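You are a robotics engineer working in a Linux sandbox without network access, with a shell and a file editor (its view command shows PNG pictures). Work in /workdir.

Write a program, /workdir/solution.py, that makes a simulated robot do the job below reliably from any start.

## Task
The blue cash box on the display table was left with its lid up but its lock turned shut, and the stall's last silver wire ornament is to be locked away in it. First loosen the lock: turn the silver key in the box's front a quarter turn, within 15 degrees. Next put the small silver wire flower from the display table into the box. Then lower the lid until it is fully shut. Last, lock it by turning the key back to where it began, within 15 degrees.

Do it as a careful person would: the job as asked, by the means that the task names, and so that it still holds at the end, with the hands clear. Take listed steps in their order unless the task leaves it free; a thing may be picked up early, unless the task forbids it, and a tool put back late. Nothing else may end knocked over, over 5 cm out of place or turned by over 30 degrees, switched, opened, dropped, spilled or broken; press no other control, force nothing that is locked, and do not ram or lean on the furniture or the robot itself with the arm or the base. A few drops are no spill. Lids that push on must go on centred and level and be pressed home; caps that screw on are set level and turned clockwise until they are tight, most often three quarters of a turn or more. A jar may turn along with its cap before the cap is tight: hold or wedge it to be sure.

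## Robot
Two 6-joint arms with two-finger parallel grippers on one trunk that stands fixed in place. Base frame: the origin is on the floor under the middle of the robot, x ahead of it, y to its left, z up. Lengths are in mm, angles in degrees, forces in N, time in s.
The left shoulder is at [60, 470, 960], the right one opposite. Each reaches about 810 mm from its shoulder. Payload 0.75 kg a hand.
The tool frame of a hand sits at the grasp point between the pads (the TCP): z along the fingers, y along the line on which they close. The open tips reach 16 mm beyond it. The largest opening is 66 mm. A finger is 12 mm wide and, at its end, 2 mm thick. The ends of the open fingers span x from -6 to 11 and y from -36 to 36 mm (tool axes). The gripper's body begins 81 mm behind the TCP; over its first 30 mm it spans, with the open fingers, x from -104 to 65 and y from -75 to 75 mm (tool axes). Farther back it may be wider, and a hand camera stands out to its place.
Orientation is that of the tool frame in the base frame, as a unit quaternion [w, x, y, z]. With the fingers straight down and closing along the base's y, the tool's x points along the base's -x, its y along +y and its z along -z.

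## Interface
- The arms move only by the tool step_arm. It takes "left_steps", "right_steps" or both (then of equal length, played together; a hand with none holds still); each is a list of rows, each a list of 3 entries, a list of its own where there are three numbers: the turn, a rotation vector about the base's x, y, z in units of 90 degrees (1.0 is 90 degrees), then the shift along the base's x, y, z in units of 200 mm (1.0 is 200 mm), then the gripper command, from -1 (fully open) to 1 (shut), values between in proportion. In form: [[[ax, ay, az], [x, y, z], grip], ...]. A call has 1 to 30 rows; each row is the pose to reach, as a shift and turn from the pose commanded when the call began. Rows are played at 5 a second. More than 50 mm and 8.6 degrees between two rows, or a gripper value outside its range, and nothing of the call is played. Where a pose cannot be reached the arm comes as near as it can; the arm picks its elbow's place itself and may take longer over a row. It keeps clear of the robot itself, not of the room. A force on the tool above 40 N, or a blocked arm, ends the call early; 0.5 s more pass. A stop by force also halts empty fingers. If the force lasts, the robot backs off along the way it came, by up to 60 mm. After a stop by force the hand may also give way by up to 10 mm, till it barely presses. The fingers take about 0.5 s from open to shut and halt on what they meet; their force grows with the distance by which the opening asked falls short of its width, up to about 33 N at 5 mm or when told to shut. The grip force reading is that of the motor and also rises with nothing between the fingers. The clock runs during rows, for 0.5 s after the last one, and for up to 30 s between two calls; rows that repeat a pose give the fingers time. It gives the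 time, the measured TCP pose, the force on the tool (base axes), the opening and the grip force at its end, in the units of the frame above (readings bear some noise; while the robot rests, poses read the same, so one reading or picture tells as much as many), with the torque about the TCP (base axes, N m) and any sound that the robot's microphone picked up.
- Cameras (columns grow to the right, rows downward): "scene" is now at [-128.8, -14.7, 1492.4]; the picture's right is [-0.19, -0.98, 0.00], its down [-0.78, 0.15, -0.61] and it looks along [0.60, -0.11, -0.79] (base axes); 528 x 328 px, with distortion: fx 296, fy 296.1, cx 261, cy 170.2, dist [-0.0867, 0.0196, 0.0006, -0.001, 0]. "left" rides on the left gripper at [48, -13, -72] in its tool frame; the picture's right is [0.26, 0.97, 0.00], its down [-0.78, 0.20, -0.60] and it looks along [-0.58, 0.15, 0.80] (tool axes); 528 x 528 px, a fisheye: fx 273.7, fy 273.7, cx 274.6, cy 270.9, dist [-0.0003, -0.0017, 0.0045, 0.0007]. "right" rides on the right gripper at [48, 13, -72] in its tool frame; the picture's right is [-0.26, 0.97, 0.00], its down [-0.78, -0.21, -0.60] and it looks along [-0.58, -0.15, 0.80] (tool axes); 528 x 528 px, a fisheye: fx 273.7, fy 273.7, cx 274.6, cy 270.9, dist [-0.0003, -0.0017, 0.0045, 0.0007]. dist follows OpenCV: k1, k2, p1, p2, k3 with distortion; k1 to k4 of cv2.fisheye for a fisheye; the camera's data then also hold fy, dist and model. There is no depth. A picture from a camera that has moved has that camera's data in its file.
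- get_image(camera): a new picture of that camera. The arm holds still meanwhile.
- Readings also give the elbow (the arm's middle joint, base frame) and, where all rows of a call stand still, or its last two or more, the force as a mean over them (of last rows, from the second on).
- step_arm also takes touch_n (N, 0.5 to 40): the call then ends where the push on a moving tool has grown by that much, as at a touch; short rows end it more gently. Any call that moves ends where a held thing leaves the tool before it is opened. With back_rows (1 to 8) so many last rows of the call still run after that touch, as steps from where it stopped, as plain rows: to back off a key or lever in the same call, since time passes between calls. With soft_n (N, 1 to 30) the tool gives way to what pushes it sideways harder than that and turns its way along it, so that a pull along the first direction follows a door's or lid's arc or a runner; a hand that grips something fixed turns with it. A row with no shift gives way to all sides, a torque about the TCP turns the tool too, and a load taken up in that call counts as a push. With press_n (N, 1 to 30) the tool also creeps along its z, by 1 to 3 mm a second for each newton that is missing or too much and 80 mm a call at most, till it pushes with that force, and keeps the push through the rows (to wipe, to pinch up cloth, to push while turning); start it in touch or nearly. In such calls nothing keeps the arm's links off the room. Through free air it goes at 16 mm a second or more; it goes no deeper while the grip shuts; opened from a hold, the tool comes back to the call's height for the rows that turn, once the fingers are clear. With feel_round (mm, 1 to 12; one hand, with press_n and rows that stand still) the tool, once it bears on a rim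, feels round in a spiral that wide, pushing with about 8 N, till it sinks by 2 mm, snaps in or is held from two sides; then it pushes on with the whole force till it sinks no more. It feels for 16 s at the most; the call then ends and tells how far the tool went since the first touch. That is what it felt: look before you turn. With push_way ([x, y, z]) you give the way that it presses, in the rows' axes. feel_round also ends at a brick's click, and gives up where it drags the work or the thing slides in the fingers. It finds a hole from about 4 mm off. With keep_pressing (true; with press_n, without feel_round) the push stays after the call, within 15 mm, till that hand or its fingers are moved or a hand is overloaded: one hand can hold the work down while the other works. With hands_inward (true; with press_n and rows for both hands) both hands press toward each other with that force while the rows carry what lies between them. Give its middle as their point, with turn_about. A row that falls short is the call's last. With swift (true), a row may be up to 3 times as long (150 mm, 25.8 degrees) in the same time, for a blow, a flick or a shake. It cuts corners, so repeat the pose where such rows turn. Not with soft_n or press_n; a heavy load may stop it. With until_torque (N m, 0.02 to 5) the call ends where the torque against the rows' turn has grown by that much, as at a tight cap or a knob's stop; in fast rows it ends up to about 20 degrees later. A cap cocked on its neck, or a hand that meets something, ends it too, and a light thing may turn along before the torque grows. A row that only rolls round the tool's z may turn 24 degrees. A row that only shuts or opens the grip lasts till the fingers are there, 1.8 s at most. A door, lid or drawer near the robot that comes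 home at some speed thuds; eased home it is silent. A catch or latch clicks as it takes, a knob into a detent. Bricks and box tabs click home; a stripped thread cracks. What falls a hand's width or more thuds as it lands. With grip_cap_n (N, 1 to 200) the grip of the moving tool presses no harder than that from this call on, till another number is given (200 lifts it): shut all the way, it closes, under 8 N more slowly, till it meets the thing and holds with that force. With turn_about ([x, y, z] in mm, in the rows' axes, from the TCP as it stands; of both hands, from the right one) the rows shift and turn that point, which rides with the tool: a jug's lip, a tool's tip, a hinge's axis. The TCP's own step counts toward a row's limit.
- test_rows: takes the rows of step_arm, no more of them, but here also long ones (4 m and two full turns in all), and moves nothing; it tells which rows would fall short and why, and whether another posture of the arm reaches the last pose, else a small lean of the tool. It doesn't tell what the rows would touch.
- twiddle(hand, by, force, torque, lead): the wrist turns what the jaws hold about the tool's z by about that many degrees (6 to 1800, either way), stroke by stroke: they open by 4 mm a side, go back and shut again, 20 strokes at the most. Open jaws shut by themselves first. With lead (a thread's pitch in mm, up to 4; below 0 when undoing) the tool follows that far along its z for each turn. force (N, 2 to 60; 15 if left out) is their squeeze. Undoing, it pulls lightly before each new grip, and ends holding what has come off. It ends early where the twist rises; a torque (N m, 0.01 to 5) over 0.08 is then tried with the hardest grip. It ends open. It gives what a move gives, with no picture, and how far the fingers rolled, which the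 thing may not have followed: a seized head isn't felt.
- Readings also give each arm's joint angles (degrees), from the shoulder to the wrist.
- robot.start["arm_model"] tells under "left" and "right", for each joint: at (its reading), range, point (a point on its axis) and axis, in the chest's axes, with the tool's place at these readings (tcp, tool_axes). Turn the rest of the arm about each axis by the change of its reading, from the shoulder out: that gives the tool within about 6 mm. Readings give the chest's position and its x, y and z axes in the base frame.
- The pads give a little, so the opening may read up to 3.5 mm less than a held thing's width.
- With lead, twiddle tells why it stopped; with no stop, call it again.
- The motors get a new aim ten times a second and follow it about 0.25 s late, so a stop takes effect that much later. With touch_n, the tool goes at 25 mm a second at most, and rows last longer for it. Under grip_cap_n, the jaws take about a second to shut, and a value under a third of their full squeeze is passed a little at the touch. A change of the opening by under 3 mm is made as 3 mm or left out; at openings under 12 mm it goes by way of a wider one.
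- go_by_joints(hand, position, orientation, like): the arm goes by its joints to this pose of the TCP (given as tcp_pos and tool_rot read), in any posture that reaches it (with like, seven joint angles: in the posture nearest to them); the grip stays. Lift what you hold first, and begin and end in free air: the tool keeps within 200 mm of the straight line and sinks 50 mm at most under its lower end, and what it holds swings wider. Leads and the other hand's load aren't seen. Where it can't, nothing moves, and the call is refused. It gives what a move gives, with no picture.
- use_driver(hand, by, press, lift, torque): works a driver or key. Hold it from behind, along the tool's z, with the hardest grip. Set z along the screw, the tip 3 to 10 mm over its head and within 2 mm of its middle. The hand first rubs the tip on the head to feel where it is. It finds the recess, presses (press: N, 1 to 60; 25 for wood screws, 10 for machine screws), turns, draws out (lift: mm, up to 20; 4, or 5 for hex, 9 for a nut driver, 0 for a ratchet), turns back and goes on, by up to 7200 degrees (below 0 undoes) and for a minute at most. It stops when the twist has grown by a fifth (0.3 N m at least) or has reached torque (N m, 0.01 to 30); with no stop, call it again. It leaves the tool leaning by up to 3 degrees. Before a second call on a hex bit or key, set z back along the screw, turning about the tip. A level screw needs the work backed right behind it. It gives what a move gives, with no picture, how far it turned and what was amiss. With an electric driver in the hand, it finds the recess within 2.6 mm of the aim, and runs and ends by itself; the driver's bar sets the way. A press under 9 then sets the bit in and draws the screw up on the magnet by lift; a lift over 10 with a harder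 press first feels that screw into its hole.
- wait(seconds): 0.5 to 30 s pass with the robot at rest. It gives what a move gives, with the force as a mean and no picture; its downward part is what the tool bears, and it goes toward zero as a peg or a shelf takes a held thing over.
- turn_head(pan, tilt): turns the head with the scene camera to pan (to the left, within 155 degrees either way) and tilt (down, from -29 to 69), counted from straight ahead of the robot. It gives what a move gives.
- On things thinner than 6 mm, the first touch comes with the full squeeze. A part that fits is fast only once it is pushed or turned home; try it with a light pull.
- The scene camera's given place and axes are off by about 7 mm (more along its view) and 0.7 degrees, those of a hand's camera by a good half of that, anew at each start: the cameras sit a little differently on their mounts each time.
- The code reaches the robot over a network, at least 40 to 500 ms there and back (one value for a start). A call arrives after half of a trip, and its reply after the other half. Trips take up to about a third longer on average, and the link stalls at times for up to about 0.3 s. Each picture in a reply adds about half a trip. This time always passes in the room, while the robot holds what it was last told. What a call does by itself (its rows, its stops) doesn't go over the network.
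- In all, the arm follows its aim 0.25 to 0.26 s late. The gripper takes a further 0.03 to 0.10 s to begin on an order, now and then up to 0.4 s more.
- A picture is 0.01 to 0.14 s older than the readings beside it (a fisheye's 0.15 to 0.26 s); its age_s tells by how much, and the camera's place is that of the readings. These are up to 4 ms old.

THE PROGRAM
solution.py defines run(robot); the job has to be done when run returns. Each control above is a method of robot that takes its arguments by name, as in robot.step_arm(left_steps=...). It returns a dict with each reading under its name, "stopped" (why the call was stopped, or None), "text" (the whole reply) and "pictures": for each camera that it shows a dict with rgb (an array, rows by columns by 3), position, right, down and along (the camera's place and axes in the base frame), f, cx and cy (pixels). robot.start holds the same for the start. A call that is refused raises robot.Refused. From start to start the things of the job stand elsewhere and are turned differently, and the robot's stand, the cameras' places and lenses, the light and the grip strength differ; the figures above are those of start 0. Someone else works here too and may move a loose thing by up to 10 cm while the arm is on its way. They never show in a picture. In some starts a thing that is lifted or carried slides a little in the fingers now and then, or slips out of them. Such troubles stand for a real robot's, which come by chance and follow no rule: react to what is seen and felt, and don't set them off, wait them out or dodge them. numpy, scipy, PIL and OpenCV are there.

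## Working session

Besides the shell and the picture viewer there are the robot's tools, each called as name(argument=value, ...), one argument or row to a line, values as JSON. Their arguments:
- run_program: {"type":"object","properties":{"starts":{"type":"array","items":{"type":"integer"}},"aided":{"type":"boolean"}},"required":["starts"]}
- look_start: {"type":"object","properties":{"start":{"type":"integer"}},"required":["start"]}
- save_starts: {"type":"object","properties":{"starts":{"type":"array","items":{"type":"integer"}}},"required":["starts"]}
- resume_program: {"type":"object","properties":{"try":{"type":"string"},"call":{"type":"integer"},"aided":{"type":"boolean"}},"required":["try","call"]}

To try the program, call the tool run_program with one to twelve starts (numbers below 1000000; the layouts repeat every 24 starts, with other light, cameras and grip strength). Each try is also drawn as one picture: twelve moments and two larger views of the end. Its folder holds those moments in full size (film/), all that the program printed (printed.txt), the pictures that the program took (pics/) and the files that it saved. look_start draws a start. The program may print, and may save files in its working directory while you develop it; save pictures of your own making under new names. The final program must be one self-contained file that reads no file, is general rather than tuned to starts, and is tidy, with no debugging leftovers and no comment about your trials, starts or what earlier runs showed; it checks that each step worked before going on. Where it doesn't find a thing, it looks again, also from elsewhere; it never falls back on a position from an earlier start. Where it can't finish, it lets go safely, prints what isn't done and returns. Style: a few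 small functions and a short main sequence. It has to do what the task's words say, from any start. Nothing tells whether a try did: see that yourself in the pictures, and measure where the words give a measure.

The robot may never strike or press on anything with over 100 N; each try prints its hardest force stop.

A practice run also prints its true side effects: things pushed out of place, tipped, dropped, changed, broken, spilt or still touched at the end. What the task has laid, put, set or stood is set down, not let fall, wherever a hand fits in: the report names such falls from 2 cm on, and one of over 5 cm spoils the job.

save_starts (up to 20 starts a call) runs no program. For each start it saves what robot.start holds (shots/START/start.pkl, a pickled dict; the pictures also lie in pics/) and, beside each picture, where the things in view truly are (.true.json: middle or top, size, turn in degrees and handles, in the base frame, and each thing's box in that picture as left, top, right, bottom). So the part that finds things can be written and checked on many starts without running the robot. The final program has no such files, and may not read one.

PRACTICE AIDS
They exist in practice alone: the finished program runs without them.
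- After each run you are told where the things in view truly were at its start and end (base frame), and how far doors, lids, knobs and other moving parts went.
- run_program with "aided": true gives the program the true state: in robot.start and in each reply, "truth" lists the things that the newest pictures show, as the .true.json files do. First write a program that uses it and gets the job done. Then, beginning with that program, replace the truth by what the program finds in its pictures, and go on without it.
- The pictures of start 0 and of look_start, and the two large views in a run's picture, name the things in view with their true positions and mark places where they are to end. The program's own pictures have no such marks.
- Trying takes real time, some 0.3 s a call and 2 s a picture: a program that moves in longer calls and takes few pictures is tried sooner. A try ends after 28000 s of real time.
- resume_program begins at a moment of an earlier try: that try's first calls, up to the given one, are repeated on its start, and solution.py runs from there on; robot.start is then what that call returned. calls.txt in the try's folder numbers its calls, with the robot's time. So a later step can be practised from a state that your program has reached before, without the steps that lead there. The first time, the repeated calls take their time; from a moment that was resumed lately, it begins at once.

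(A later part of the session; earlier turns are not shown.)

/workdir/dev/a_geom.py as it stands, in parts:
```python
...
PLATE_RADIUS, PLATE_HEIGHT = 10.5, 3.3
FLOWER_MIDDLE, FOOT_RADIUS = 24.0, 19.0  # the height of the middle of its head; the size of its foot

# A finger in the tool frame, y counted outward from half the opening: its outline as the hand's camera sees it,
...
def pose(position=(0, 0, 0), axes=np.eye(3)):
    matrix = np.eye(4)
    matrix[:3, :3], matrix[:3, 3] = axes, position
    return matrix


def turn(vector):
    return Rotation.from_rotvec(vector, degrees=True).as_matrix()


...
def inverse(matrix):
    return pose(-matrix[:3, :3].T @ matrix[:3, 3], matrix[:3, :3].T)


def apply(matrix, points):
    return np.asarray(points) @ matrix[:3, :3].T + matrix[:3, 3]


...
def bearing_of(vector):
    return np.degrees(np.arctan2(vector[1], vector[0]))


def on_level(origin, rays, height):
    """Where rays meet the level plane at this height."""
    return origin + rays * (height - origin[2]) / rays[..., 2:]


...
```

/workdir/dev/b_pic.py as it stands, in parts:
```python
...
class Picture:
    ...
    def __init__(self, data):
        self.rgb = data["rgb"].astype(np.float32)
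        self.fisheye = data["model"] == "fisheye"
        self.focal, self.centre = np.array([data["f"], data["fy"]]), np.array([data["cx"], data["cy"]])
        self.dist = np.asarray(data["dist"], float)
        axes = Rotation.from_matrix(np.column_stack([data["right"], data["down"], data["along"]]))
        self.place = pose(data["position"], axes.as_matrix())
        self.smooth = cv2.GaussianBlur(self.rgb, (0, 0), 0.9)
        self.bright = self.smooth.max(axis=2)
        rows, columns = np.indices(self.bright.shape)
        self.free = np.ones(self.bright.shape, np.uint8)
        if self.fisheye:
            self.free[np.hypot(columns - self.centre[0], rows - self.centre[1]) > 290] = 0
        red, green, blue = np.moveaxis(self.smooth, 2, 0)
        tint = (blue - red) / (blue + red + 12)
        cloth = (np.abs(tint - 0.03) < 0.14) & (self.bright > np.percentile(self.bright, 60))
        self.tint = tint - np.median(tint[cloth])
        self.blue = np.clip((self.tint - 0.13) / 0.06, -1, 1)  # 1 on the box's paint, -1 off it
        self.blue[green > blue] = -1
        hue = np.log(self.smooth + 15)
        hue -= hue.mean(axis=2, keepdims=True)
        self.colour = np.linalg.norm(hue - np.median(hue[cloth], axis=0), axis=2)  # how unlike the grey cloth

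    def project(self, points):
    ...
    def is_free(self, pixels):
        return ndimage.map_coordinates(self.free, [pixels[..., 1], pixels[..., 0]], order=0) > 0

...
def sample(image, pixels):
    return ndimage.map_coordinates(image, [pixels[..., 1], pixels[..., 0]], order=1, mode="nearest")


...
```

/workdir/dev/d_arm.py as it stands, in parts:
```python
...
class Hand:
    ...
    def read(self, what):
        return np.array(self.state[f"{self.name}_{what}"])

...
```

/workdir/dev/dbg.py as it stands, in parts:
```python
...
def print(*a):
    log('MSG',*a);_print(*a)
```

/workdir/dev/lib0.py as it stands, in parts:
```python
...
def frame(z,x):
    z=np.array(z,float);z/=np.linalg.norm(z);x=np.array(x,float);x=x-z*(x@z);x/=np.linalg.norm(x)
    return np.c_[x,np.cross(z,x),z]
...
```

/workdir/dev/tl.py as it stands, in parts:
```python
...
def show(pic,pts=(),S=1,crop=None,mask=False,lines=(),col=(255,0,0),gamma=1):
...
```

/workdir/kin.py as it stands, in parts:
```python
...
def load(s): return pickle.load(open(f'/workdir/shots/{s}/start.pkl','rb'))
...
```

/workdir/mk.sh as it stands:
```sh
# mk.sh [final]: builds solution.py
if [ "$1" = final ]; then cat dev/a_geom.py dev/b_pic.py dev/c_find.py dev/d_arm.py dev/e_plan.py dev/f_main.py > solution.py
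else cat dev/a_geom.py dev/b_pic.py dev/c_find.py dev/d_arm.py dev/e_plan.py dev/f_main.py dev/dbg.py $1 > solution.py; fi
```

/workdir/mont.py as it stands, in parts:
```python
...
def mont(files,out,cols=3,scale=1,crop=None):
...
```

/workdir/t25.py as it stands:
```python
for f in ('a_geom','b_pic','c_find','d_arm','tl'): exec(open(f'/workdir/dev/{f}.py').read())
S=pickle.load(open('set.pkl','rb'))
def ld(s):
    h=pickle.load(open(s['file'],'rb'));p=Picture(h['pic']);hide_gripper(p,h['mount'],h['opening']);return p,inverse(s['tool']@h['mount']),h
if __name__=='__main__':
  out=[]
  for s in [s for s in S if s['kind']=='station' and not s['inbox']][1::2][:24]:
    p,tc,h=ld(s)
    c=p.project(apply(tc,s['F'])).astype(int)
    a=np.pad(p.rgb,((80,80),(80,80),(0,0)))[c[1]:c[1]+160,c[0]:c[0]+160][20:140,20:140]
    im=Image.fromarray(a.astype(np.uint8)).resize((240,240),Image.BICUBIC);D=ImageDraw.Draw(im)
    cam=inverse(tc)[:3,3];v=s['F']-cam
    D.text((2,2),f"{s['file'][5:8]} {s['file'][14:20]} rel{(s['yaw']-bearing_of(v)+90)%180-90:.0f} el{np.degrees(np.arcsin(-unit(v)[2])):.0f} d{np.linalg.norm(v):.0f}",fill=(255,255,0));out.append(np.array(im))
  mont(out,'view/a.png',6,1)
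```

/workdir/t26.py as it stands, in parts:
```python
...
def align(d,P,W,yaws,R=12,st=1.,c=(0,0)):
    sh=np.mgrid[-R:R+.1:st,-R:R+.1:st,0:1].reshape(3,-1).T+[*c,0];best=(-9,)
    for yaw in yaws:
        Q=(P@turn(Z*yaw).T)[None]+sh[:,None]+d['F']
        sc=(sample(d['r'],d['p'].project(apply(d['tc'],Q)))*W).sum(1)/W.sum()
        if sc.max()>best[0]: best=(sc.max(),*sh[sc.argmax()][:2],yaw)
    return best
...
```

View /workdir/view/a.png

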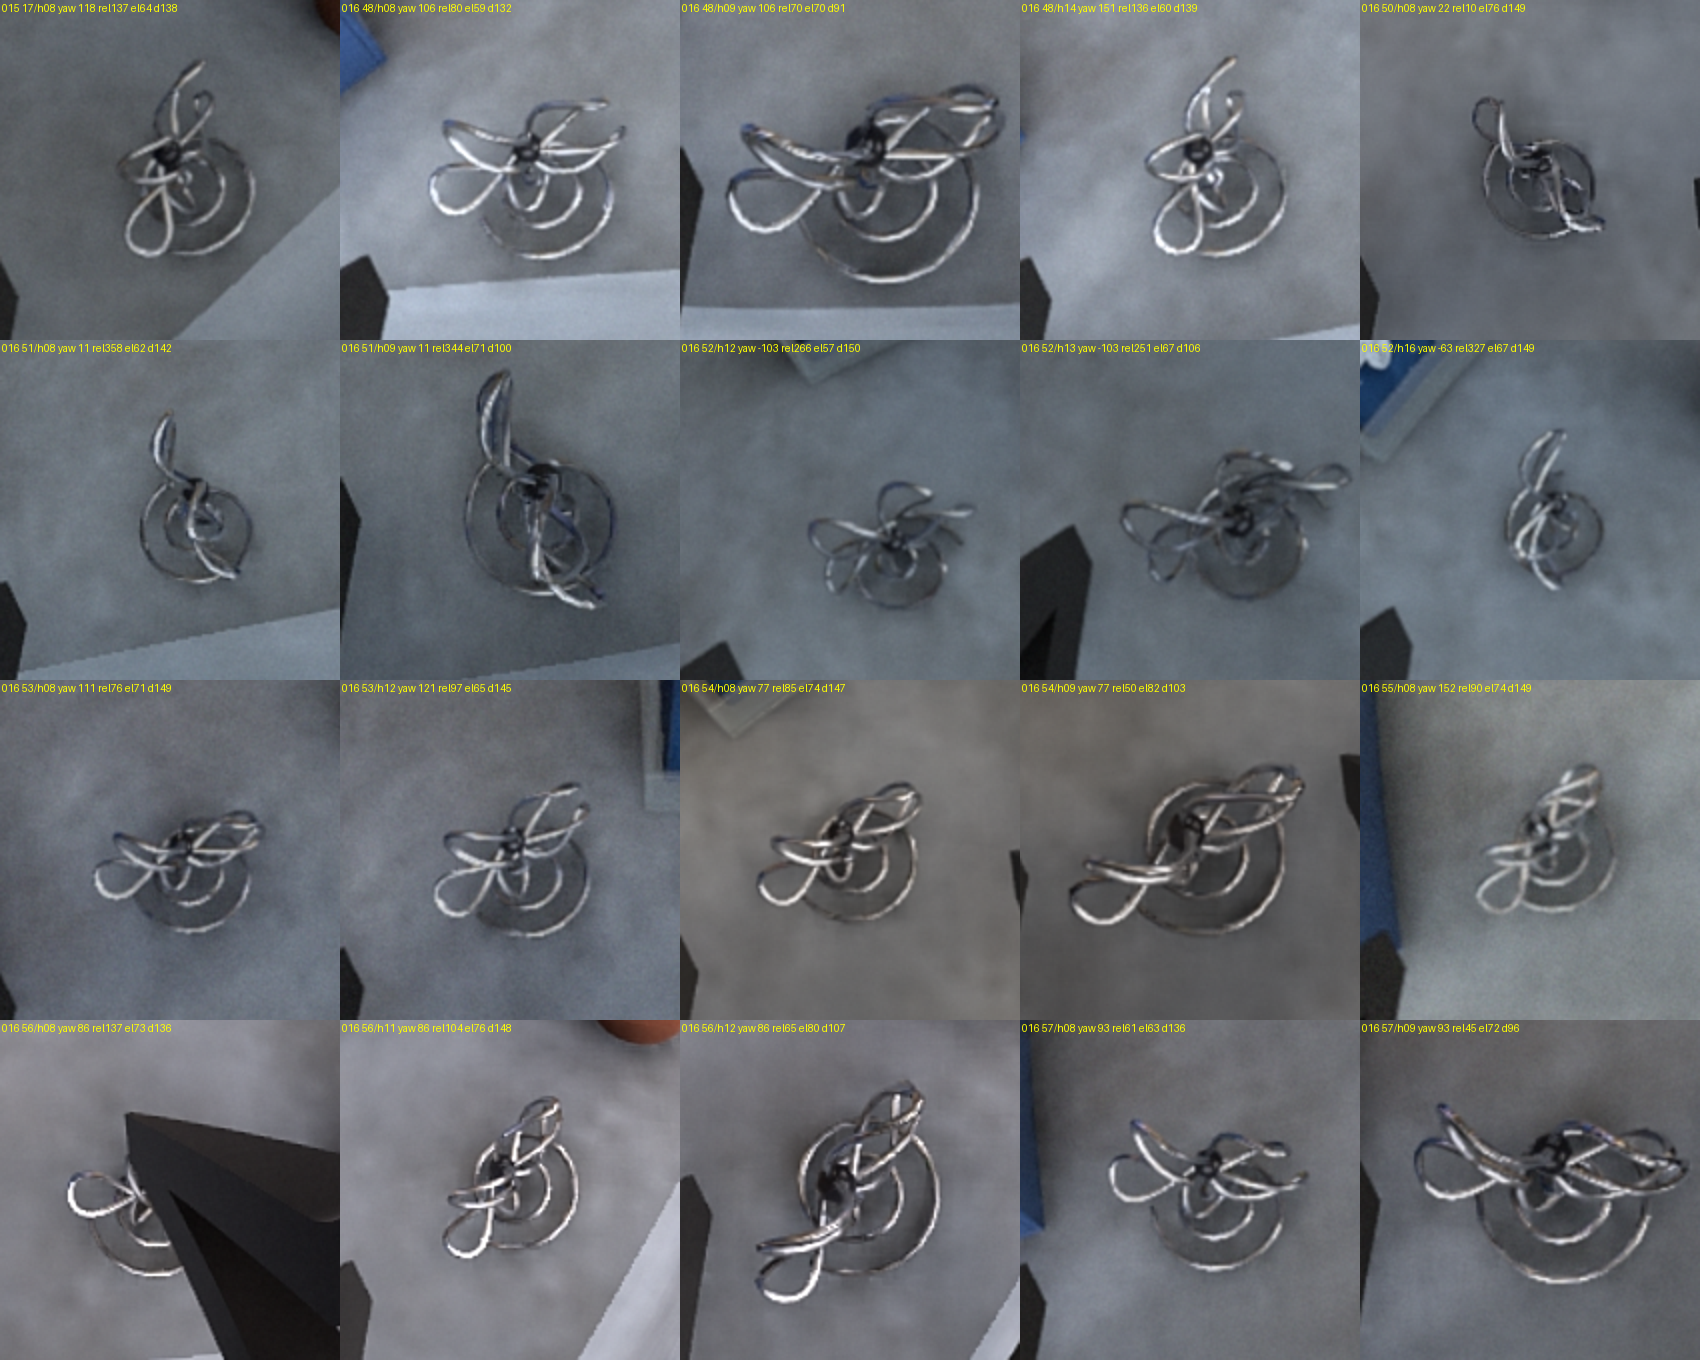

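```bash
cd /workdir; cat > t28.py <<'E'
exec(open('t26.py').read().split("G=np.mgrid")[0])
from scipy.spatial import cKDTree
from scipy.sparse import lil_matrix
T=np.linspace(0.03,0.97,40)[:,None];U=np.linspace(0,1,120)
def model(m):
    B=m[:3];P=[]
    for a,w,c in m[3:48].reshape(5,3,3):
        s=np.sin(np.pi*T);P.append(B+s*a+s*np.sin(2*np.pi*T)*w+4*s*(1-s)*c)
    r1,r0,ph,tn=m[48:52];r=r1+(r0-r1)*U;an=ph+2*np.pi*tn*U
    P.append(np.c_[r*np.cos(an),r*np.sin(an),0*U+1]);P.append(B*np.linspace(0,1,14)[:,None])
    return np.vstack(P)
for d in D:
    c=d['p'].project(apply(d['tc'],d['F']+[*d['al'][1:3],20]));R=d['p'].focal[0]*36/d['d']
    v,u=np.nonzero(d['R']>0.6);k=np.hypot(u-c[0],v-c[1])<R;px=np.c_[u,v][k].astype(float)
    d['px']=px[np.random.RandomState(0).permutation(len(px))[:300]];d['free']=d['p'].is_free(c+R*.8*np.c_[np.cos(a),np.sin(a)]).mean()
D=[d for d in D if d['free']>0.97 and len(d['px'])>150];print(len(D))
def proj(d,P,o): return d['p'].project(apply(d['tc']@pose(d['F']+[o[0],o[1],0],turn(Z*(d['yaw']+o[2]))),P))
def fit(m,iters=25):
    O=np.array([[*d['al'][1:3],0] for d in D],float);m0=m.copy()
    for it in range(iters):
        P=model(m);C=[]
        for d,o in zip(D,O):
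            q=proj(d,P,o);i=cKDTree(q).query(d['px'])[1];j=cKDTree(d['px']).query(q[::2])[1]
            C.append((np.r_[i,np.arange(0,len(q),2)],np.r_[d['px'],d['px'][j]]))
        def rs(d,P,o,c):
            e=(proj(d,P,o)[c[0]]-c[1])*d['d']/273;n=np.linalg.norm(e,axis=1,keepdims=True);return (e/np.sqrt(1+(n/3))).ravel()
        for k,(d,c) in enumerate(zip(D,C)): O[k]=least_squares(lambda o:np.r_[rs(d,P,o,c),o[2]*1.],O[k],max_nfev=3).x
        def f(m):
            P=model(m);return np.concatenate([rs(d,P,o,c) for d,o,c in zip(D,O,C)]+[0.3*(m-m0)])
        r=least_squares(f,m,max_nfev=2);m=m+1.6*(r.x-m)
    return m,O,np.sqrt(np.mean(r.fun**2))
if __name__=='__main__':
  res=[]
  for ph,tn in ((0.5,2),(0.5,-2),(3.5,2),(3.5,-2)):
    m=[0,-2,27]
    for an in (-90,-18,48,132,190):
        e=np.array([np.cos(np.radians(an)),0,np.sin(np.radians(an))]);m+=[*(e*24),*(np.cross(e,Y)*7),0,0,0]
    m=np.array(m+[20,4,ph,tn],float);m,O,c=fit(m,30);print(ph,tn,c,m[48:]);res.append((c,m,O))
  c,m,O=min(res,key=lambda r:r[0]);print(m[:3],m[3:48].reshape(5,9),m[48:],sep='\n');pickle.dump(m,open('fm.pkl','wb'));print(O.mean(0),O.std(0))
  out=[]
  for d,o in list(zip(D,O))[:30:2]:
    q=proj(d,model(m),o);c=q.mean(0).astype(int);out.append(show(d['p'],q,3,crop=(c[0]-55,c[1]-55,c[0]+55,c[1]+55)))
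  mont(out,'view/a.png',5,1)
E
time python3 t28.py
```

```text
54
53
43
0.5 2 0.7056809335813917 [19.19  2.94  0.31  2.08]
0.5 -2 0.7492104134296786 [19.58  6.56  0.5  -2.02]
3.5 2 0.7638947443117902 [19.25  6.67  3.39  2.04]
3.5 -2 0.7328889259410594 [19.57  4.35  3.59 -2.03]
[ 1.75  0.02 26.82]
[[ -0.19   1.2  -22.44  11.66   0.03  -5.5   -0.21  -0.37  -0.57]
 [ 23.08   0.17 -10.58   2.35  -3.11  11.55   0.04  -1.81  -3.13]
 [ 11.8   -2.52  11.06  -1.28   0.2   11.26   0.77   0.59   3.11]
 [-18.91   3.05  10.64  -7.26   1.44  -0.26   0.16  -5.35  -0.84]
 [-25.03  -2.64  -9.24  -0.06   3.05 -10.88   1.4    1.06   0.81]]
[19.19  2.94  0.31  2.08]
[ 0.16 -1.14 -0.02] [7.08 3.93 1.3 ]
real	1m22.692s
user	2m0.059s
sys	0m2.059s
```

View /workdir/view/a.png

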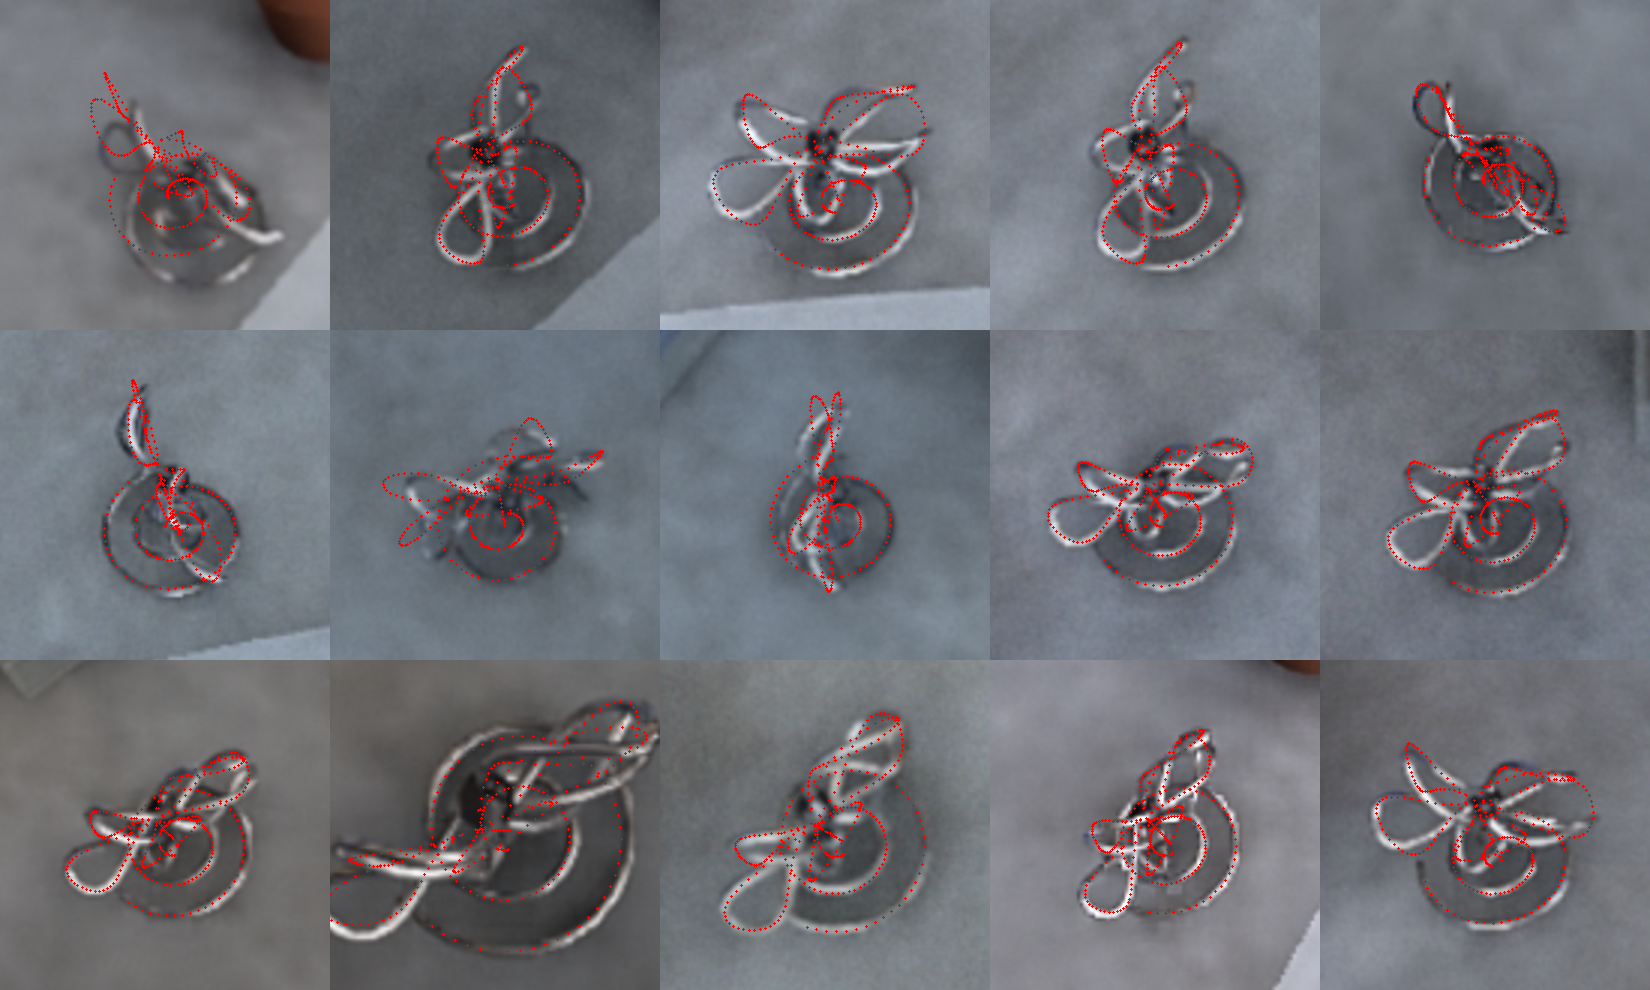

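```bash
cd /workdir; cat > t29.py <<'E'
exec(open('t28.py').read().split("if __name__=='__main__':\n  res")[0])
m=pickle.load(open('fm.pkl','rb'))
def proj(d,P,o): return d['p'].project(apply(d['tc']@pose(d['F']+[o[0],o[1],o[3]],turn(Z*(d['yaw']+o[2]))),P))
for d in D:
    P=model(m);d['al']=align(d,P,np.ones(len(P)),[d['yaw']],22,1.5)
def fit(m,O,iters,cup=1):
    m0=m.copy();O=O.copy()
    for it in range(iters):
        P=model(m);C=[]
        for d,o in zip(D,O):
            q=proj(d,P,o);i=cKDTree(q).query(d['px'])[1];j=cKDTree(d['px']).query(q[::2])[1]
            C.append((np.r_[i,np.arange(0,len(q),2)],np.r_[d['px'],d['px'][j]]))
        def rs(d,P,o,c):
            e=(proj(d,P,o)[c[0]]-c[1])*d['d']/273;n=np.linalg.norm(e,axis=1,keepdims=True);return (e/np.sqrt(1+(n/2))).ravel()
        for k,(d,c) in enumerate(zip(D,C)): O[k]+=1.5*(least_squares(lambda o:np.r_[rs(d,P,o,c),o[2]*.7,o[3]*.25],O[k],max_nfev=3).x-O[k])
        def f(m):
            P=model(m);return np.concatenate([rs(d,P,o,c) for d,o,c in zip(D,O,C)]+[0.2*(m-m0),[30*(m[48]-20.5)]])
        r=least_squares(f,m,max_nfev=2);m=m+1.7*(r.x-m)
    return m,O,np.sqrt(np.mean(r.fun**2))
O=np.array([[*d['al'][1:3],0,0] for d in D],float)
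from multiprocessing import Pool
def job(s):
    R=np.random.RandomState(s);M=m.copy();Q=M[3:48].reshape(5,3,3)
    for k,an,L in ((3,R.uniform(125,150),23),(4,R.uniform(175,205),26),(0,-90,R.uniform(16,22))):
        e=np.array([np.cos(np.radians(an)),0,np.sin(np.radians(an))]);Q[k]=[e*L+Y*R.uniform(-3,3),np.cross(e,Y)*8+Y*R.uniform(-5,5),[0,0,0]]
    return fit(M,O,45)
with Pool(4) as p: res=p.map(job,range(12))
print([round(r[2],3) for r in res])
m,O,c=min(res,key=lambda r:r[2]);print(m[:3],m[3:48].reshape(5,9),m[48:],sep='\n');pickle.dump(m,open('fm2.pkl','wb'));print(O.mean(0),O.std(0));P=model(m);print(P.min(0),P.max(0))
out=[]
for d,o in list(zip(D,O))[1:31:2]:
    q=proj(d,model(m),o);c=q.mean(0).astype(int);out.append(show(d['p'],q[::2],3,crop=(c[0]-55,c[1]-55,c[0]+55,c[1]+55)))
mont(out,'view/a.png',5,1)
E
nproc; time OMP_NUM_THREADS=1 python3 t29.py
```

```text
2
54
53
43
[np.float64(0.606), np.float64(0.598), np.float64(0.607), np.float64(0.601), np.float64(0.607), np.float64(0.606), np.float64(0.606), np.float64(0.612), np.float64(0.604), np.float64(0.611), np.float64(0.623), np.float64(0.618)]
[ 1.95  0.18 29.64]
[[  0.05   1.8  -25.65  10.41   0.26  -5.63  -0.37  -1.46  -0.12]
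 [ 24.13   0.73  -9.68   1.88  -4.76   6.94   0.    -1.19  -4.02]
 [ 12.45  -3.39   9.41  -0.07  -0.1    9.13  -0.48   2.63   3.32]
 [-20.41   2.88   9.87  -6.25  -0.58  -5.05   0.27  -5.34  -4.53]
 [-25.53  -1.9  -14.82  -0.93  -4.44  -5.09   0.92   2.76  -0.84]]
[20.36  1.74  0.19  2.13]
[ 2.24 -1.75 -0.27 -5.67] [4.82 4.13 1.18 6.91]
[-23.63 -14.12   0.  ] [26.34 18.47 46.31]
real	2m59.370s
user	5m38.124s
sys	0m8.561s
```

View /workdir/view/a.png

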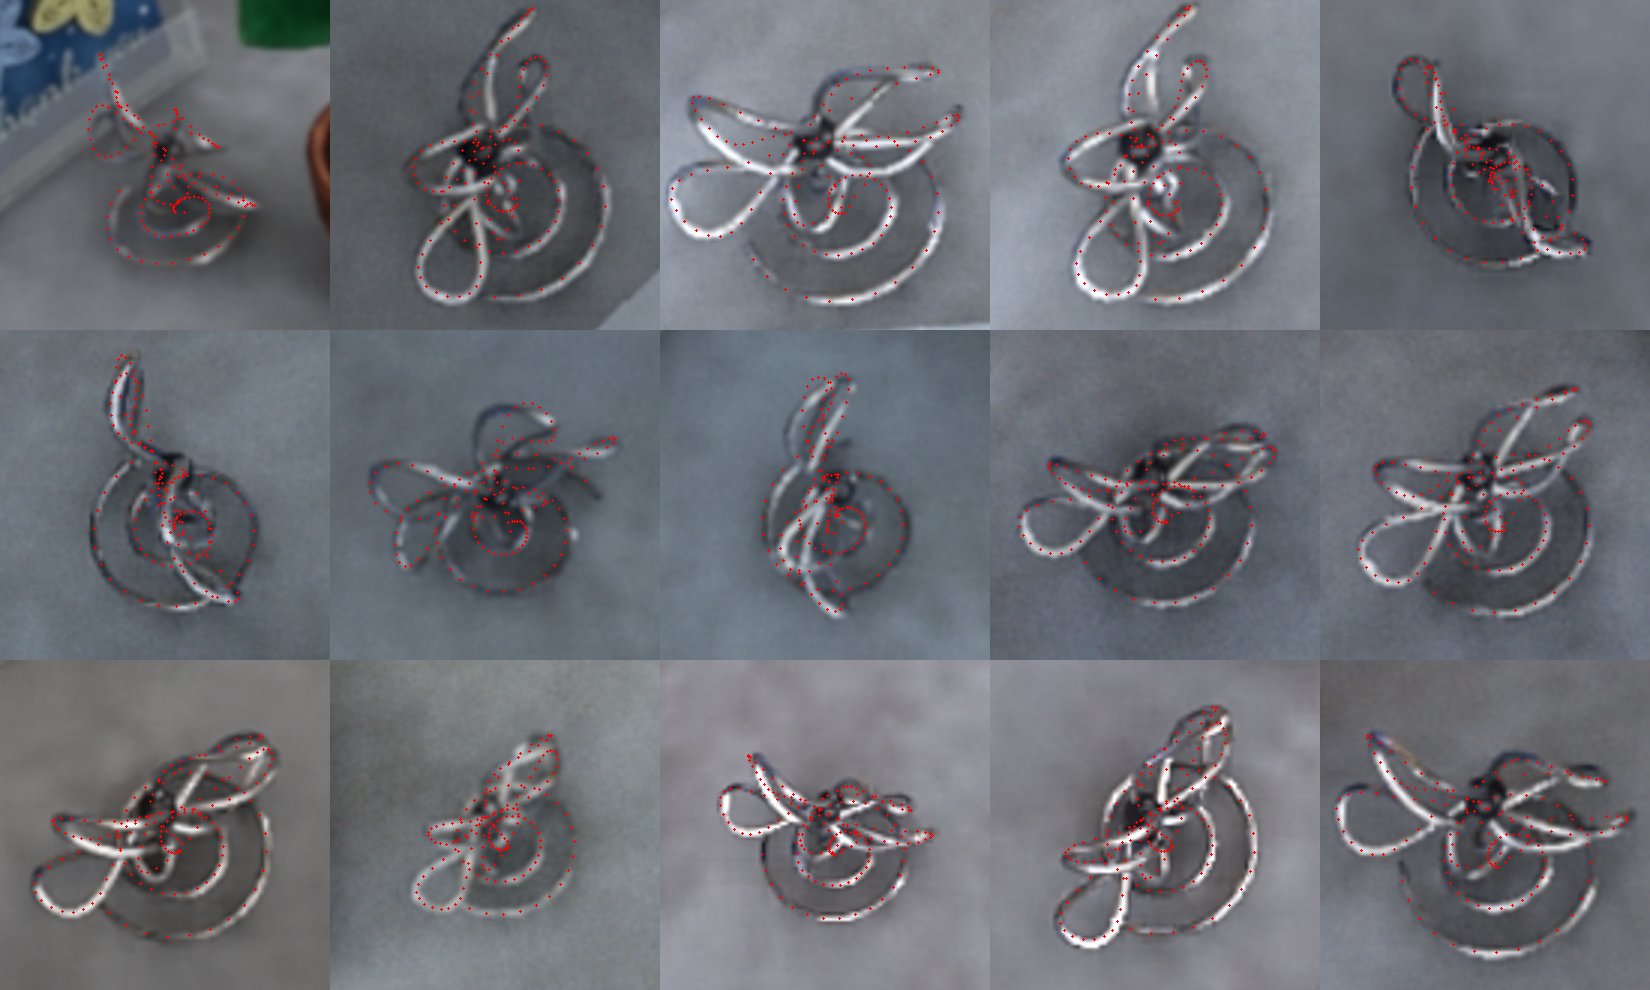

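```bash
cd /workdir; ls runs | tail -15; ls runs/016_start54 | head -60; for s in 54 57; do echo == $s; grep -n -E "grip_cap_n': 12|wire|flower|left the|slip|thud" runs/016_start$s/printed.txt | cut -c1-260 | sed -n 1,40p; done
```

```text
014_start5
015_start1
015_start17
016_start48
016_start50
016_start51
016_start52
016_start53
016_start54
016_start55
016_start56
016_start57
016_start58
016_start60
016_start71
calls.txt
clutter06.pkl
film
film.png
h01_left.pkl
h02_left.pkl
h03_left.pkl
h04_left.pkl
h05_left.pkl
h06_right.pkl
h07_right.pkl
h08_right.pkl
h09_right.pkl
h10_right.pkl
h11_right.pkl
h12_right.pkl
h13_left.pkl
h14_left.pkl
h15_left.pkl
h16_right.pkl
h17_right.pkl
h18_right.pkl
h19_left.pkl
h20_left.pkl
h21_left.pkl
pics
printed.txt
solution.py
== 54
7:    TRUTH {'ox key': [0.0], 'flower': [[594.0, -158.0, 762.0], 78.0, 0], 'sh box': [[578.0, 87.0, 768.0], -75.0, 0], 'ox lid': [105.0], ' roses': [[538.0, -250.0, 814.0], -90.0, 0]}
14:    TRUTH {'ox key': [0.0], 'flower': [[594.0, -158.0, 762.0], 78.0, 0], 'sh box': [[578.0, 87.0, 768.0], -75.0, 0], 'ox lid': [105.0], ' roses': [[585.0, 409.0, 813.0], -90.0, 0]}
18:    TRUTH {'ox key': [0.0], 'flower': [[594.0, -158.0, 762.0], 78.0, 0], 'sh box': [[578.0, 87.0, 768.0], -75.0, 0], 'ox lid': [105.0], ' roses': [[585.0, 409.0, 813.0], -90.0, 0]}
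22:    TRUTH {'ox key': [0.0], 'flower': [[594.0, -158.0, 762.0], 78.0, 0], 'sh box': [[578.0, 87.0, 768.0], -75.0, 0], 'ox lid': [105.0], ' roses': [[585.0, 409.0, 813.0], -90.0, 0]}
33:    TRUTH {'ox key': [89.4], 'flower': [[594.0, -158.0, 762.0], 78.0, 0], 'sh box': [[578.0, 86.0, 768.0], -74.0, 0], 'ox lid': [105.0], ' roses': [[585.0, 409.0, 813.0], -90.0, 0]}
42:    TRUTH {'ox key': [89.4], 'flower': [[594.0, -158.0, 762.0], 78.0, 0], 'sh box': [[578.0, 86.0, 768.0], -74.0, 0], 'ox lid': [105.0], ' roses': [[585.0, 409.0, 813.0], -90.0, 0]}
46:  > find_flower (array([ 609.8, -174.3,  740. ]), np.float64(55.029229869969704))
51:    TRUTH {'ox key': [89.4], 'flower': [[594.0, -158.0, 762.0], 78.0, 0], 'sh box': [[578.0, 86.0, 768.0], -74.0, 0], 'ox lid': [105.0], ' roses': [[538.0, -250.0, 814.0], -90.0, 0]}
52:  > find_flower (array([ 604.2, -174.7,  740. ]), np.float64(71.81610890325224))
55:    TRUTH {'ox key': [89.4], 'flower': [[594.0, -158.0, 762.0], 78.0, 0], 'sh box': [[578.0, 86.0, 768.0], -74.0, 0], 'ox lid': [105.0], ' roses': [[538.0, -250.0, 814.0], -90.0, 0]}
56:  > find_flower (array([ 607.8, -173.6,  740. ]), np.float64(71.71871733281321))
61:    TRUTH {'ox key': [89.4], 'flower': [[594.0, -158.0, 762.0], 78.0, 0], 'sh box': [[578.0, 86.0, 768.0], -74.0, 0], 'ox lid': [105.0], ' roses': [[538.0, -250.0, 814.0], -90.0, 0]}
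62:  [61.0] r step_arm {'grip_cap_n': 12} box-rel [ -56.1 -234.5   32.7] q [ 41.  65.  45. -37.  65. -94.] w 43.9 9.9 F [-8. -7.  4.] M [ 0.1  0.1 -0. ]  
65:  [68.2] r step_arm  box-rel [-53.1 -94.7 134.4] q [  46.   52.   51.  -20.   47. -145.] w 30.2 0.1 F [10.  9.  2.] M [0.1 0.  0. ] stopped in row 11 (right hand): the held thing left the tool; the commanded pose is now the measured one ['stopped in row 11 
67:putting the flower in: the right hand was stopped (stopped in row 11 (right hand): the held thing left the tool; the commanded pose is now the measured one)
75:    TRUTH {'ox key': [89.4], 'flower': [[542.0, 81.0, 753.0], 75.0, 115], 'sh box': [[578.0, 86.0, 768.0], -74.0, 0], 'ox lid': [105.0], ' roses': [[585.0, 409.0, 813.0], -90.0, 0]}
79:  > find_flower None
82:    TRUTH {'ox key': [89.4], 'flower': [[542.0, 81.0, 753.0], 75.0, 115], 'sh box': [[578.0, 86.0, 768.0], -74.0, 0], 'ox lid': [105.0], ' roses': [[538.0, -250.0, 814.0], -90.0, 0]}
84:  > find_flower None
87:    TRUTH {'ox key': [89.4], 'flower': [[542.0, 81.0, 753.0], 75.0, 115], 'sh box': [[578.0, 86.0, 768.0], -74.0, 0], 'ox lid': [105.0], ' roses': [[585.0, 409.0, 813.0], -90.0, 0]}
89:  > find_flower None
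95:    TRUTH {'ox key': [89.4], 'flower': [[542.0, 81.0, 753.0], 75.0, 115], 'sh box': [[578.0, 86.0, 768.0], -74.0, 0], 'ox lid': [105.0], ' roses': [[538.0, -250.0, 814.0], -90.0, 0]}
99:  > find_flower None
102:    TRUTH {'ox key': [89.4], 'flower': [[542.0, 81.0, 753.0], 75.0, 115], 'sh box': [[578.0, 86.0, 768.0], -74.0, 0], 'ox lid': [105.0], ' roses': [[583.0, 696.0, 815.0], -90.0, 0]}
104:  > find_flower None
107:    TRUTH {'ox key': [89.4], 'flower': [[542.0, 81.0, 753.0], 75.0, 115], 'sh box': [[578.0, 86.0, 768.0], -74.0, 0], 'ox lid': [105.0], ' roses': [[538.0, -250.0, 814.0], -90.0, 0]}
109:  > find_flower None
113:putting the flower in: the flower is nowhere to be seen
119:    TRUTH {'ox key': [89.4], 'flower': [[542.0, 81.0, 753.0], 75.0, 115], 'sh box': [[578.0, 86.0, 768.0], -74.0, 0], 'ox lid': [105.0], ' roses': [[585.0, 409.0, 813.0], -90.0, 0]}
123:  > find_flower None
126:    TRUTH {'ox key': [89.4], 'flower': [[542.0, 81.0, 753.0], 75.0, 115], 'sh box': [[578.0, 86.0, 768.0], -74.0, 0], 'ox lid': [105.0], ' roses': [[538.0, -250.0, 814.0], -90.0, 0]}
128:  > find_flower None
131:    TRUTH {'ox key': [89.4], 'flower': [[542.0, 81.0, 753.0], 75.0, 115], 'sh box': [[578.0, 86.0, 768.0], -74.0, 0], 'ox lid': [105.0], ' roses': [[585.0, 409.0, 813.0], -90.0, 0]}
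133:  > find_flower None
139:    TRUTH {'ox key': [89.4], 'flower': [[542.0, 81.0, 753.0], 75.0, 115], 'sh box': [[578.0, 86.0, 768.0], -74.0, 0], 'ox lid': [105.0], ' roses': [[538.0, -250.0, 814.0], -90.0, 0]}
143:  > find_flower None
146:    TRUTH {'ox key': [89.4], 'flower': [[542.0, 81.0, 753.0], 75.0, 115], 'sh box': [[578.0, 86.0, 768.0], -74.0, 0], 'ox lid': [105.0], ' roses': [[583.0, 696.0, 815.0], -90.0, 0]}
148:  > find_flower None
151:    TRUTH {'ox key': [89.4], 'flower': [[542.0, 81.0, 753.0], 75.0, 115], 'sh box': [[578.0, 86.0, 768.0], -74.0, 0], 'ox lid': [105.0], ' roses': [[538.0, -250.0, 814.0], -90.0, 0]}
153:  > find_flower None
== 57
7:    TRUTH {'ox key': [0.0], 'flower': [[559.0, -94.0, 762.0], 92.0, 0], 'sh box': [[593.0, 103.0, 768.0], -72.0, 0], 'ox lid': [105.0], ' roses': [[585.0, 409.0, 813.0], -90.0, 0]}
12:    TRUTH {'ox key': [0.0], 'flower': [[559.0, -94.0, 762.0], 92.0, 0], 'sh box': [[593.0, 103.0, 768.0], -72.0, 0], 'ox lid': [105.0], ' roses': [[585.0, 409.0, 813.0], -90.0, 0]}
16:    TRUTH {'ox key': [0.0], 'flower': [[559.0, -94.0, 762.0], 92.0, 0], 'sh box': [[593.0, 103.0, 768.0], -72.0, 0], 'ox lid': [105.0], ' roses': [[585.0, 409.0, 813.0], -90.0, 0]}
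20:    TRUTH {'ox key': [0.0], 'flower': [[559.0, -94.0, 762.0], 92.0, 0], 'sh box': [[593.0, 103.0, 768.0], -72.0, 0], 'ox lid': [105.0], ' roses': [[585.0, 409.0, 813.0], -90.0, 0]}
31:    TRUTH {'ox key': [89.4], 'flower': [[559.0, -94.0, 762.0], 92.0, 0], 'sh box': [[592.0, 104.0, 768.0], -72.0, 0], 'ox lid': [105.0], ' roses': [[585.0, 409.0, 813.0], -90.0, 0]}
40:    TRUTH {'ox key': [89.4], 'flower': [[559.0, -94.0, 762.0], 92.0, 0], 'sh box': [[592.0, 104.0, 768.0], -72.0, 0], 'ox lid': [105.0], ' roses': [[585.0, 409.0, 813.0], -90.0, 0]}
42:  > find_flower (array([561.9, -87.8, 740. ]), np.float64(82.89975156561997))
47:    TRUTH {'ox key': [89.4], 'flower': [[559.0, -94.0, 762.0], 92.0, 0], 'sh box': [[592.0, 104.0, 768.0], -72.0, 0], 'ox lid': [105.0], ' roses': [[585.0, 409.0, 813.0], -90.0, 0]}
48:  > find_flower (array([569.8, -92.7, 740. ]), np.float64(52.53104063532316))
51:    TRUTH {'ox key': [89.4], 'flower': [[559.0, -94.0, 762.0], 92.0, 0], 'sh box': [[592.0, 104.0, 768.0], -72.0, 0], 'ox lid': [105.0], ' roses': [[538.0, -250.0, 814.0], -90.0, 0]}
52:  > find_flower (array([568.1, -91.1, 740. ]), np.float64(69.08513749134994))
57:    TRUTH {'ox key': [89.4], 'flower': [[559.0, -94.0, 762.0], 92.0, 0], 'sh box': [[592.0, 104.0, 768.0], -72.0, 0], 'ox lid': [105.0], ' roses': [[538.0, -250.0, 814.0], -90.0, 0]}
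58:  [65.7] r step_arm {'grip_cap_n': 12} box-rel [ -98.4 -179.    30.7] q [ 43.  50.  84. -83.  20. -78.] w 46.5 9.0 F [-5. -5.  5.] M [0.2 0.2 0.2]  
63:    TRUTH {'ox key': [89.4], 'flower': [[558.0, 67.0, 766.0], 83.0, 5], 'sh box': [[592.0, 104.0, 768.0], -72.0, 0], 'ox lid': [105.0], ' roses': [[585.0, 409.0, 813.0], -90.0, 0]}
65:  [73.9] r step_arm  box-rel [-64.  -67.  128.7] q [  50.   55.   47.  -28.   42. -138.] w 11.0 0.1 F [12. 15.  1.] M [-0.2  0.2 -0.1] stopped in row 1 (right hand): the held thing left the tool; the commanded pose is now the measured one ['stopped in row 1
67:putting the flower in: the right hand was stopped (stopped in row 1 (right hand): the held thing left the tool; the commanded pose is now the measured one)
75:    TRUTH {'ox key': [89.5], 'flower': [[557.0, 68.0, 764.0], 84.0, 0], 'sh box': [[592.0, 104.0, 768.0], -72.0, 0], 'ox lid': [105.0], ' roses': [[585.0, 409.0, 813.0], -90.0, 0]}
77:  > find_flower None
80:    TRUTH {'ox key': [89.5], 'flower': [[557.0, 68.0, 764.0], 84.0, 0], 'sh box': [[592.0, 104.0, 768.0], -72.0, 0], 'ox lid': [105.0], ' roses': [[585.0, 409.0, 813.0], -90.0, 0]}
82:  > find_flower None
85:    TRUTH {'ox key': [89.5], 'flower': [[557.0, 68.0, 764.0], 84.0, 0], 'sh box': [[592.0, 104.0, 768.0], -72.0, 0], 'ox lid': [105.0], ' roses': [[585.0, 409.0, 813.0], -90.0, 0]}
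87:  > find_flower None
93:    TRUTH {'ox key': [89.5], 'flower': [[557.0, 68.0, 764.0], 84.0, 0], 'sh box': [[592.0, 104.0, 768.0], -72.0, 0], 'ox lid': [105.0], ' roses': [[538.0, -250.0, 814.0], -90.0, 0]}
95:  > find_flower None
98:    TRUTH {'ox key': [89.5], 'flower': [[557.0, 68.0, 764.0], 84.0, 0], 'sh box': [[592.0, 104.0, 768.0], -72.0, 0], 'ox lid': [105.0], ' roses': [[538.0, -250.0, 814.0], -90.0, 0]}
100:  > find_flower None
104:putting the flower in: the flower is nowhere to be seen
110:    TRUTH {'ox key': [89.5], 'flower': [[557.0, 68.0, 764.0], 84.0, 0], 'sh box': [[592.0, 104.0, 768.0], -72.0, 0], 'ox lid': [105.0], ' roses': [[585.0, 409.0, 813.0], -90.0, 0]}
112:  > find_flower None
115:    TRUTH {'ox key': [89.5], 'flower': [[557.0, 68.0, 764.0], 84.0, 0], 'sh box': [[592.0, 104.0, 768.0], -72.0, 0], 'ox lid': [105.0], ' roses': [[585.0, 409.0, 813.0], -90.0, 0]}
117:  > find_flower None
120:    TRUTH {'ox key': [89.5], 'flower': [[557.0, 68.0, 764.0], 84.0, 0], 'sh box': [[592.0, 104.0, 768.0], -72.0, 0], 'ox lid': [105.0], ' roses': [[585.0, 409.0, 813.0], -90.0, 0]}
122:  > find_flower None
128:    TRUTH {'ox key': [89.5], 'flower': [[557.0, 68.0, 764.0], 84.0, 0], 'sh box': [[592.0, 104.0, 768.0], -72.0, 0], 'ox lid': [105.0], ' roses': [[538.0, -250.0, 814.0], -90.0, 0]}
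132:  > find_flower None
135:    TRUTH {'ox key': [89.5], 'flower': [[557.0, 68.0, 764.0], 84.0, 0], 'sh box': [[592.0, 104.0, 768.0], -72.0, 0], 'ox lid': [105.0], ' roses': [[538.0, -250.0, 814.0], -90.0, 0]}
137:  > find_flower None
141:putting the flower in: the flower is nowhere to be seen
144:Not done: putting the flower in, shutting the lid, locking the box
```

```bash
cd /workdir; cp -r dev dev_v1; python3 - <<'E'
s=open('dev/a_geom.py').read()
s=s.replace('''FLOWER_MIDDLE, FOOT_RADIUS = 24.0, 19.0  # the height of the middle of its head; the size of its foot
''','''
# The flower's frame: origin under its foot, x along its flat head. A petal is a loop from the bead, given by its
# tip, its width and its bulge. The flower rests on its foot or on either side.
FLOWER_MIDDLE, FOOT_RADIUS = np.array([0.0, 0.0, 24.0]), 20.4
BEAD = np.array([2.0, 0.2, 29.6])
PETALS = np.array([[[0.1, 1.8, -25.6], [10.4, 0.3, -5.6], [-1.5, -5.8, -0.5]],
                   [[24.1, 0.7, -9.7], [1.9, -4.8, 6.9], [0.0, -4.8, -16.1]],
                   [[12.5, -3.4, 9.4], [-0.1, -0.1, 9.1], [-1.9, 10.5, 13.3]],
                   [[-20.4, 2.9, 9.9], [-6.3, -0.6, -5.1], [1.1, -21.4, -18.1]],
                   [[-25.5, -1.9, -14.8], [-0.9, -4.4, -5.1], [3.7, 11.0, -3.4]]])
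FLOWER_TILTS = (0, 115, -115)
''')
open('dev/a_geom.py','w').write(s)
open('dev/c_find.py','w').write('''

# ---------------------------------------------------------------- finding the flower and what stands by it

def flower_wire():
    """Points along the flower's wire, in its own frame."""
    angle, part = np.linspace(0, np.pi, 60)[:, None], np.sqrt(np.linspace(0.01, 1, 150))
    out = np.sin(angle)
    petals = [BEAD + out * (tip + np.sin(2 * angle) * width + (1 - out) * bulge) for tip, width, bulge in PETALS]
    spiral = turn(Z * (777 - 767 * part)[:, None]) @ X * (1.7 + 18.7 * part)[:, None] + Z
    return np.vstack(petals + [spiral])


def flower_at_rest(spot, bearing, tilt):
    """The flower's pose with its middle over this spot of a level surface."""
    axes = turn(Z * bearing) @ turn(X * tilt)
    return pose(spot - axes @ FLOWER_MIDDLE * [1, 1, 0] + FOOT_RADIUS * abs(axes[2, 1]) * Z, axes)


def wire_map(picture, to_camera, spot, reach):
    """How much each point of a level millimetre grid round the spot looks like a thin line of no colour."""
    pixels = picture.project(apply(to_camera, spot + np.mgrid[-reach:reach + 1, -reach:reach + 1, 0:1].T[0]))
    light = np.clip(60 * np.log(sample(picture.sharp, pixels) / 8 + 1), 0, 255).astype(np.uint8)
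    line = np.clip((cv2.absdiff(light, cv2.medianBlur(light, 9)) - 2.0) / 8, 0, 1)
    return cv2.GaussianBlur((line * picture.is_free(pixels)).astype(np.float32), (0, 0), 1.0)


def match_flower(picture, to_camera, spot, reach, bearings, tilts):
    """The likeness, spot, bearing and tilt of the flower that fits the picture best within reach of the spot."""
    half, camera, wire = 44, inverse(to_camera)[:3, 3], flower_wire()
    level = spot + 12 * Z
    image, fits = wire_map(picture, to_camera, level, reach + half), []
    for tilt in tilts:
        for bearing in bearings:
            shadow = on_level(camera, apply(flower_at_rest(spot, bearing, tilt), wire) - camera, level[2])
            columns, rows = np.clip(np.rint(shadow - level + half).astype(int), 0, 2 * half).T[:2]
            model = np.zeros((2 * half + 1, 2 * half + 1), np.float32)
            model[rows, columns] = 1
            scores = cv2.matchTemplate(image, cv2.GaussianBlur(model, (0, 0), 1.3), cv2.TM_CCOEFF_NORMED)
            _, likeness, _, place = cv2.minMaxLoc(scores)
            fits.append((likeness, spot + np.append(np.subtract(place, reach), 0), bearing, tilt))
    return max(fits, key=lambda fit: fit[0])


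def find_flower(picture, to_camera, middle, reach):
    """The flower's pose, on the level of middle and within about reach of it, and its likeness."""
    tiles = np.arange(-(reach // 60), reach // 60 + 1) * 60
    fits = [match_flower(picture, to_camera, middle + [x, y, 0], 30, range(0, 360, 15), FLOWER_TILTS)
            for x in tiles for y in tiles]
    fits = [match_flower(picture, to_camera, spot, 4, bearing + np.arange(-12, 13, 4), [tilt])
            for _, spot, bearing, tilt in sorted(fits, key=lambda fit: -fit[0])[:3]]
    likeness, *place = max(fits, key=lambda fit: fit[0])
    return flower_at_rest(*place), likeness
''')
s=open('dev/b_pic.py').read()
s=s.replace("        self.bright = self.smooth.max(axis=2)\n","        self.bright, self.sharp = self.smooth.max(axis=2), cv2.GaussianBlur(self.rgb.mean(axis=2), (0, 0), 0.6)\n")
open('dev/b_pic.py','w').write(s)
E
cat > t30.py <<'E'
exec(open('t25.py').read().split("if __name__")[0])
for s in S:
    if s['kind'] not in sys.argv[1:] : continue
    p,tc,h=ld(s);t=time.time()
    if s['kind']=='survey': mid,reach=np.array([590,s['tool'][1,3],740]),120
    else: mid,reach=np.array([*s['F'][:2],743 if s['inbox'] else 740]),0
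    if s['inbox'] and s['kind']=='survey': mid[2]=740
    F,l=find_flower(p,tc,mid,reach)
    e=apply(F,[0,0,22])-s['F'];ye=(bearing_of(F[:3,0])-s['yaw']+180)%360-180
    print(s['file'][5:],s['inbox'],'lik %.2f'%l,e.round(),'yaw',round(ye),'tilt',round(np.degrees(np.arccos(F[2,2]))),s['tilt'],'%.1fs'%(time.time()-t),'BAD' if np.linalg.norm(e)>25 else '')
E
python3 t30.py survey
```

```text
015_start1/h06_right.pkl False lik 0.79 [ 3. -2.  0.] yaw 4 tilt 0 0 2.0s 
015_start1/h09_right.pkl False lik 0.56 [-58. -20.   0.] yaw -128 tilt 0 0 2.0s BAD
015_start1/h10_right.pkl False lik 0.55 [-61. -13.   0.] yaw -128 tilt 0 0 1.9s BAD
015_start1/h11_right.pkl False lik 0.53 [  9.  16. -13.] yaw 116 tilt 115 0 2.0s 
015_start1/h14_right.pkl False lik 0.57 [-61. -22.   0.] yaw -112 tilt 0 0 2.0s BAD
015_start1/h15_right.pkl False lik 0.54 [-59. -14.   0.] yaw -123 tilt 0 0 2.1s BAD
015_start17/h06_right.pkl False lik 0.81 [ 3. -2. -0.] yaw -2 tilt 0 0 2.0s 
016_start48/h06_right.pkl False lik 0.73 [0. 1. 0.] yaw -1 tilt 0 0 1.9s 
016_start48/h12_right.pkl False lik 0.81 [ 1. -0.  0.] yaw 3 tilt 0 0 2.0s 
016_start48/h18_right.pkl True lik 0.56 [ -48. -126.   10.] yaw -78 tilt 0 116 2.0s BAD
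016_start48/h19_right.pkl True lik 0.41 [ -83. -354.   -3.] yaw 65 tilt 115 116 2.1s BAD
016_start48/h20_right.pkl True lik 0.62 [ 2. -9. -3.] yaw -44 tilt 115 116 2.0s 
016_start50/h06_right.pkl False lik 0.82 [1. 0. 0.] yaw 0 tilt 0 0 2.0s /workdir/t30.py:10: RuntimeWarning: invalid value encountered in arccos
  print(s['file'][5:],s['inbox'],'lik %.2f'%l,e.round(),'yaw',round(ye),'tilt',round(np.degrees(np.arccos(F[2,2]))),s['tilt'],'%.1fs'%(time.time()-t),'BAD' if np.linalg.norm(e)>25 else '')
Traceback (most recent call last):
  File "/workdir/t30.py", line 10, in <module>
    print(s['file'][5:],s['inbox'],'lik %.2f'%l,e.round(),'yaw',round(ye),'tilt',round(np.degrees(np.arccos(F[2,2]))),s['tilt'],'%.1fs'%(time.time()-t),'BAD' if np.linalg.norm(e)>25 else '')
                                                                                 ~~~~~^^^^^^^^^^^^^^^^^^^^^^^^^^^^^^^
ValueError: cannot convert float NaN to integer
```

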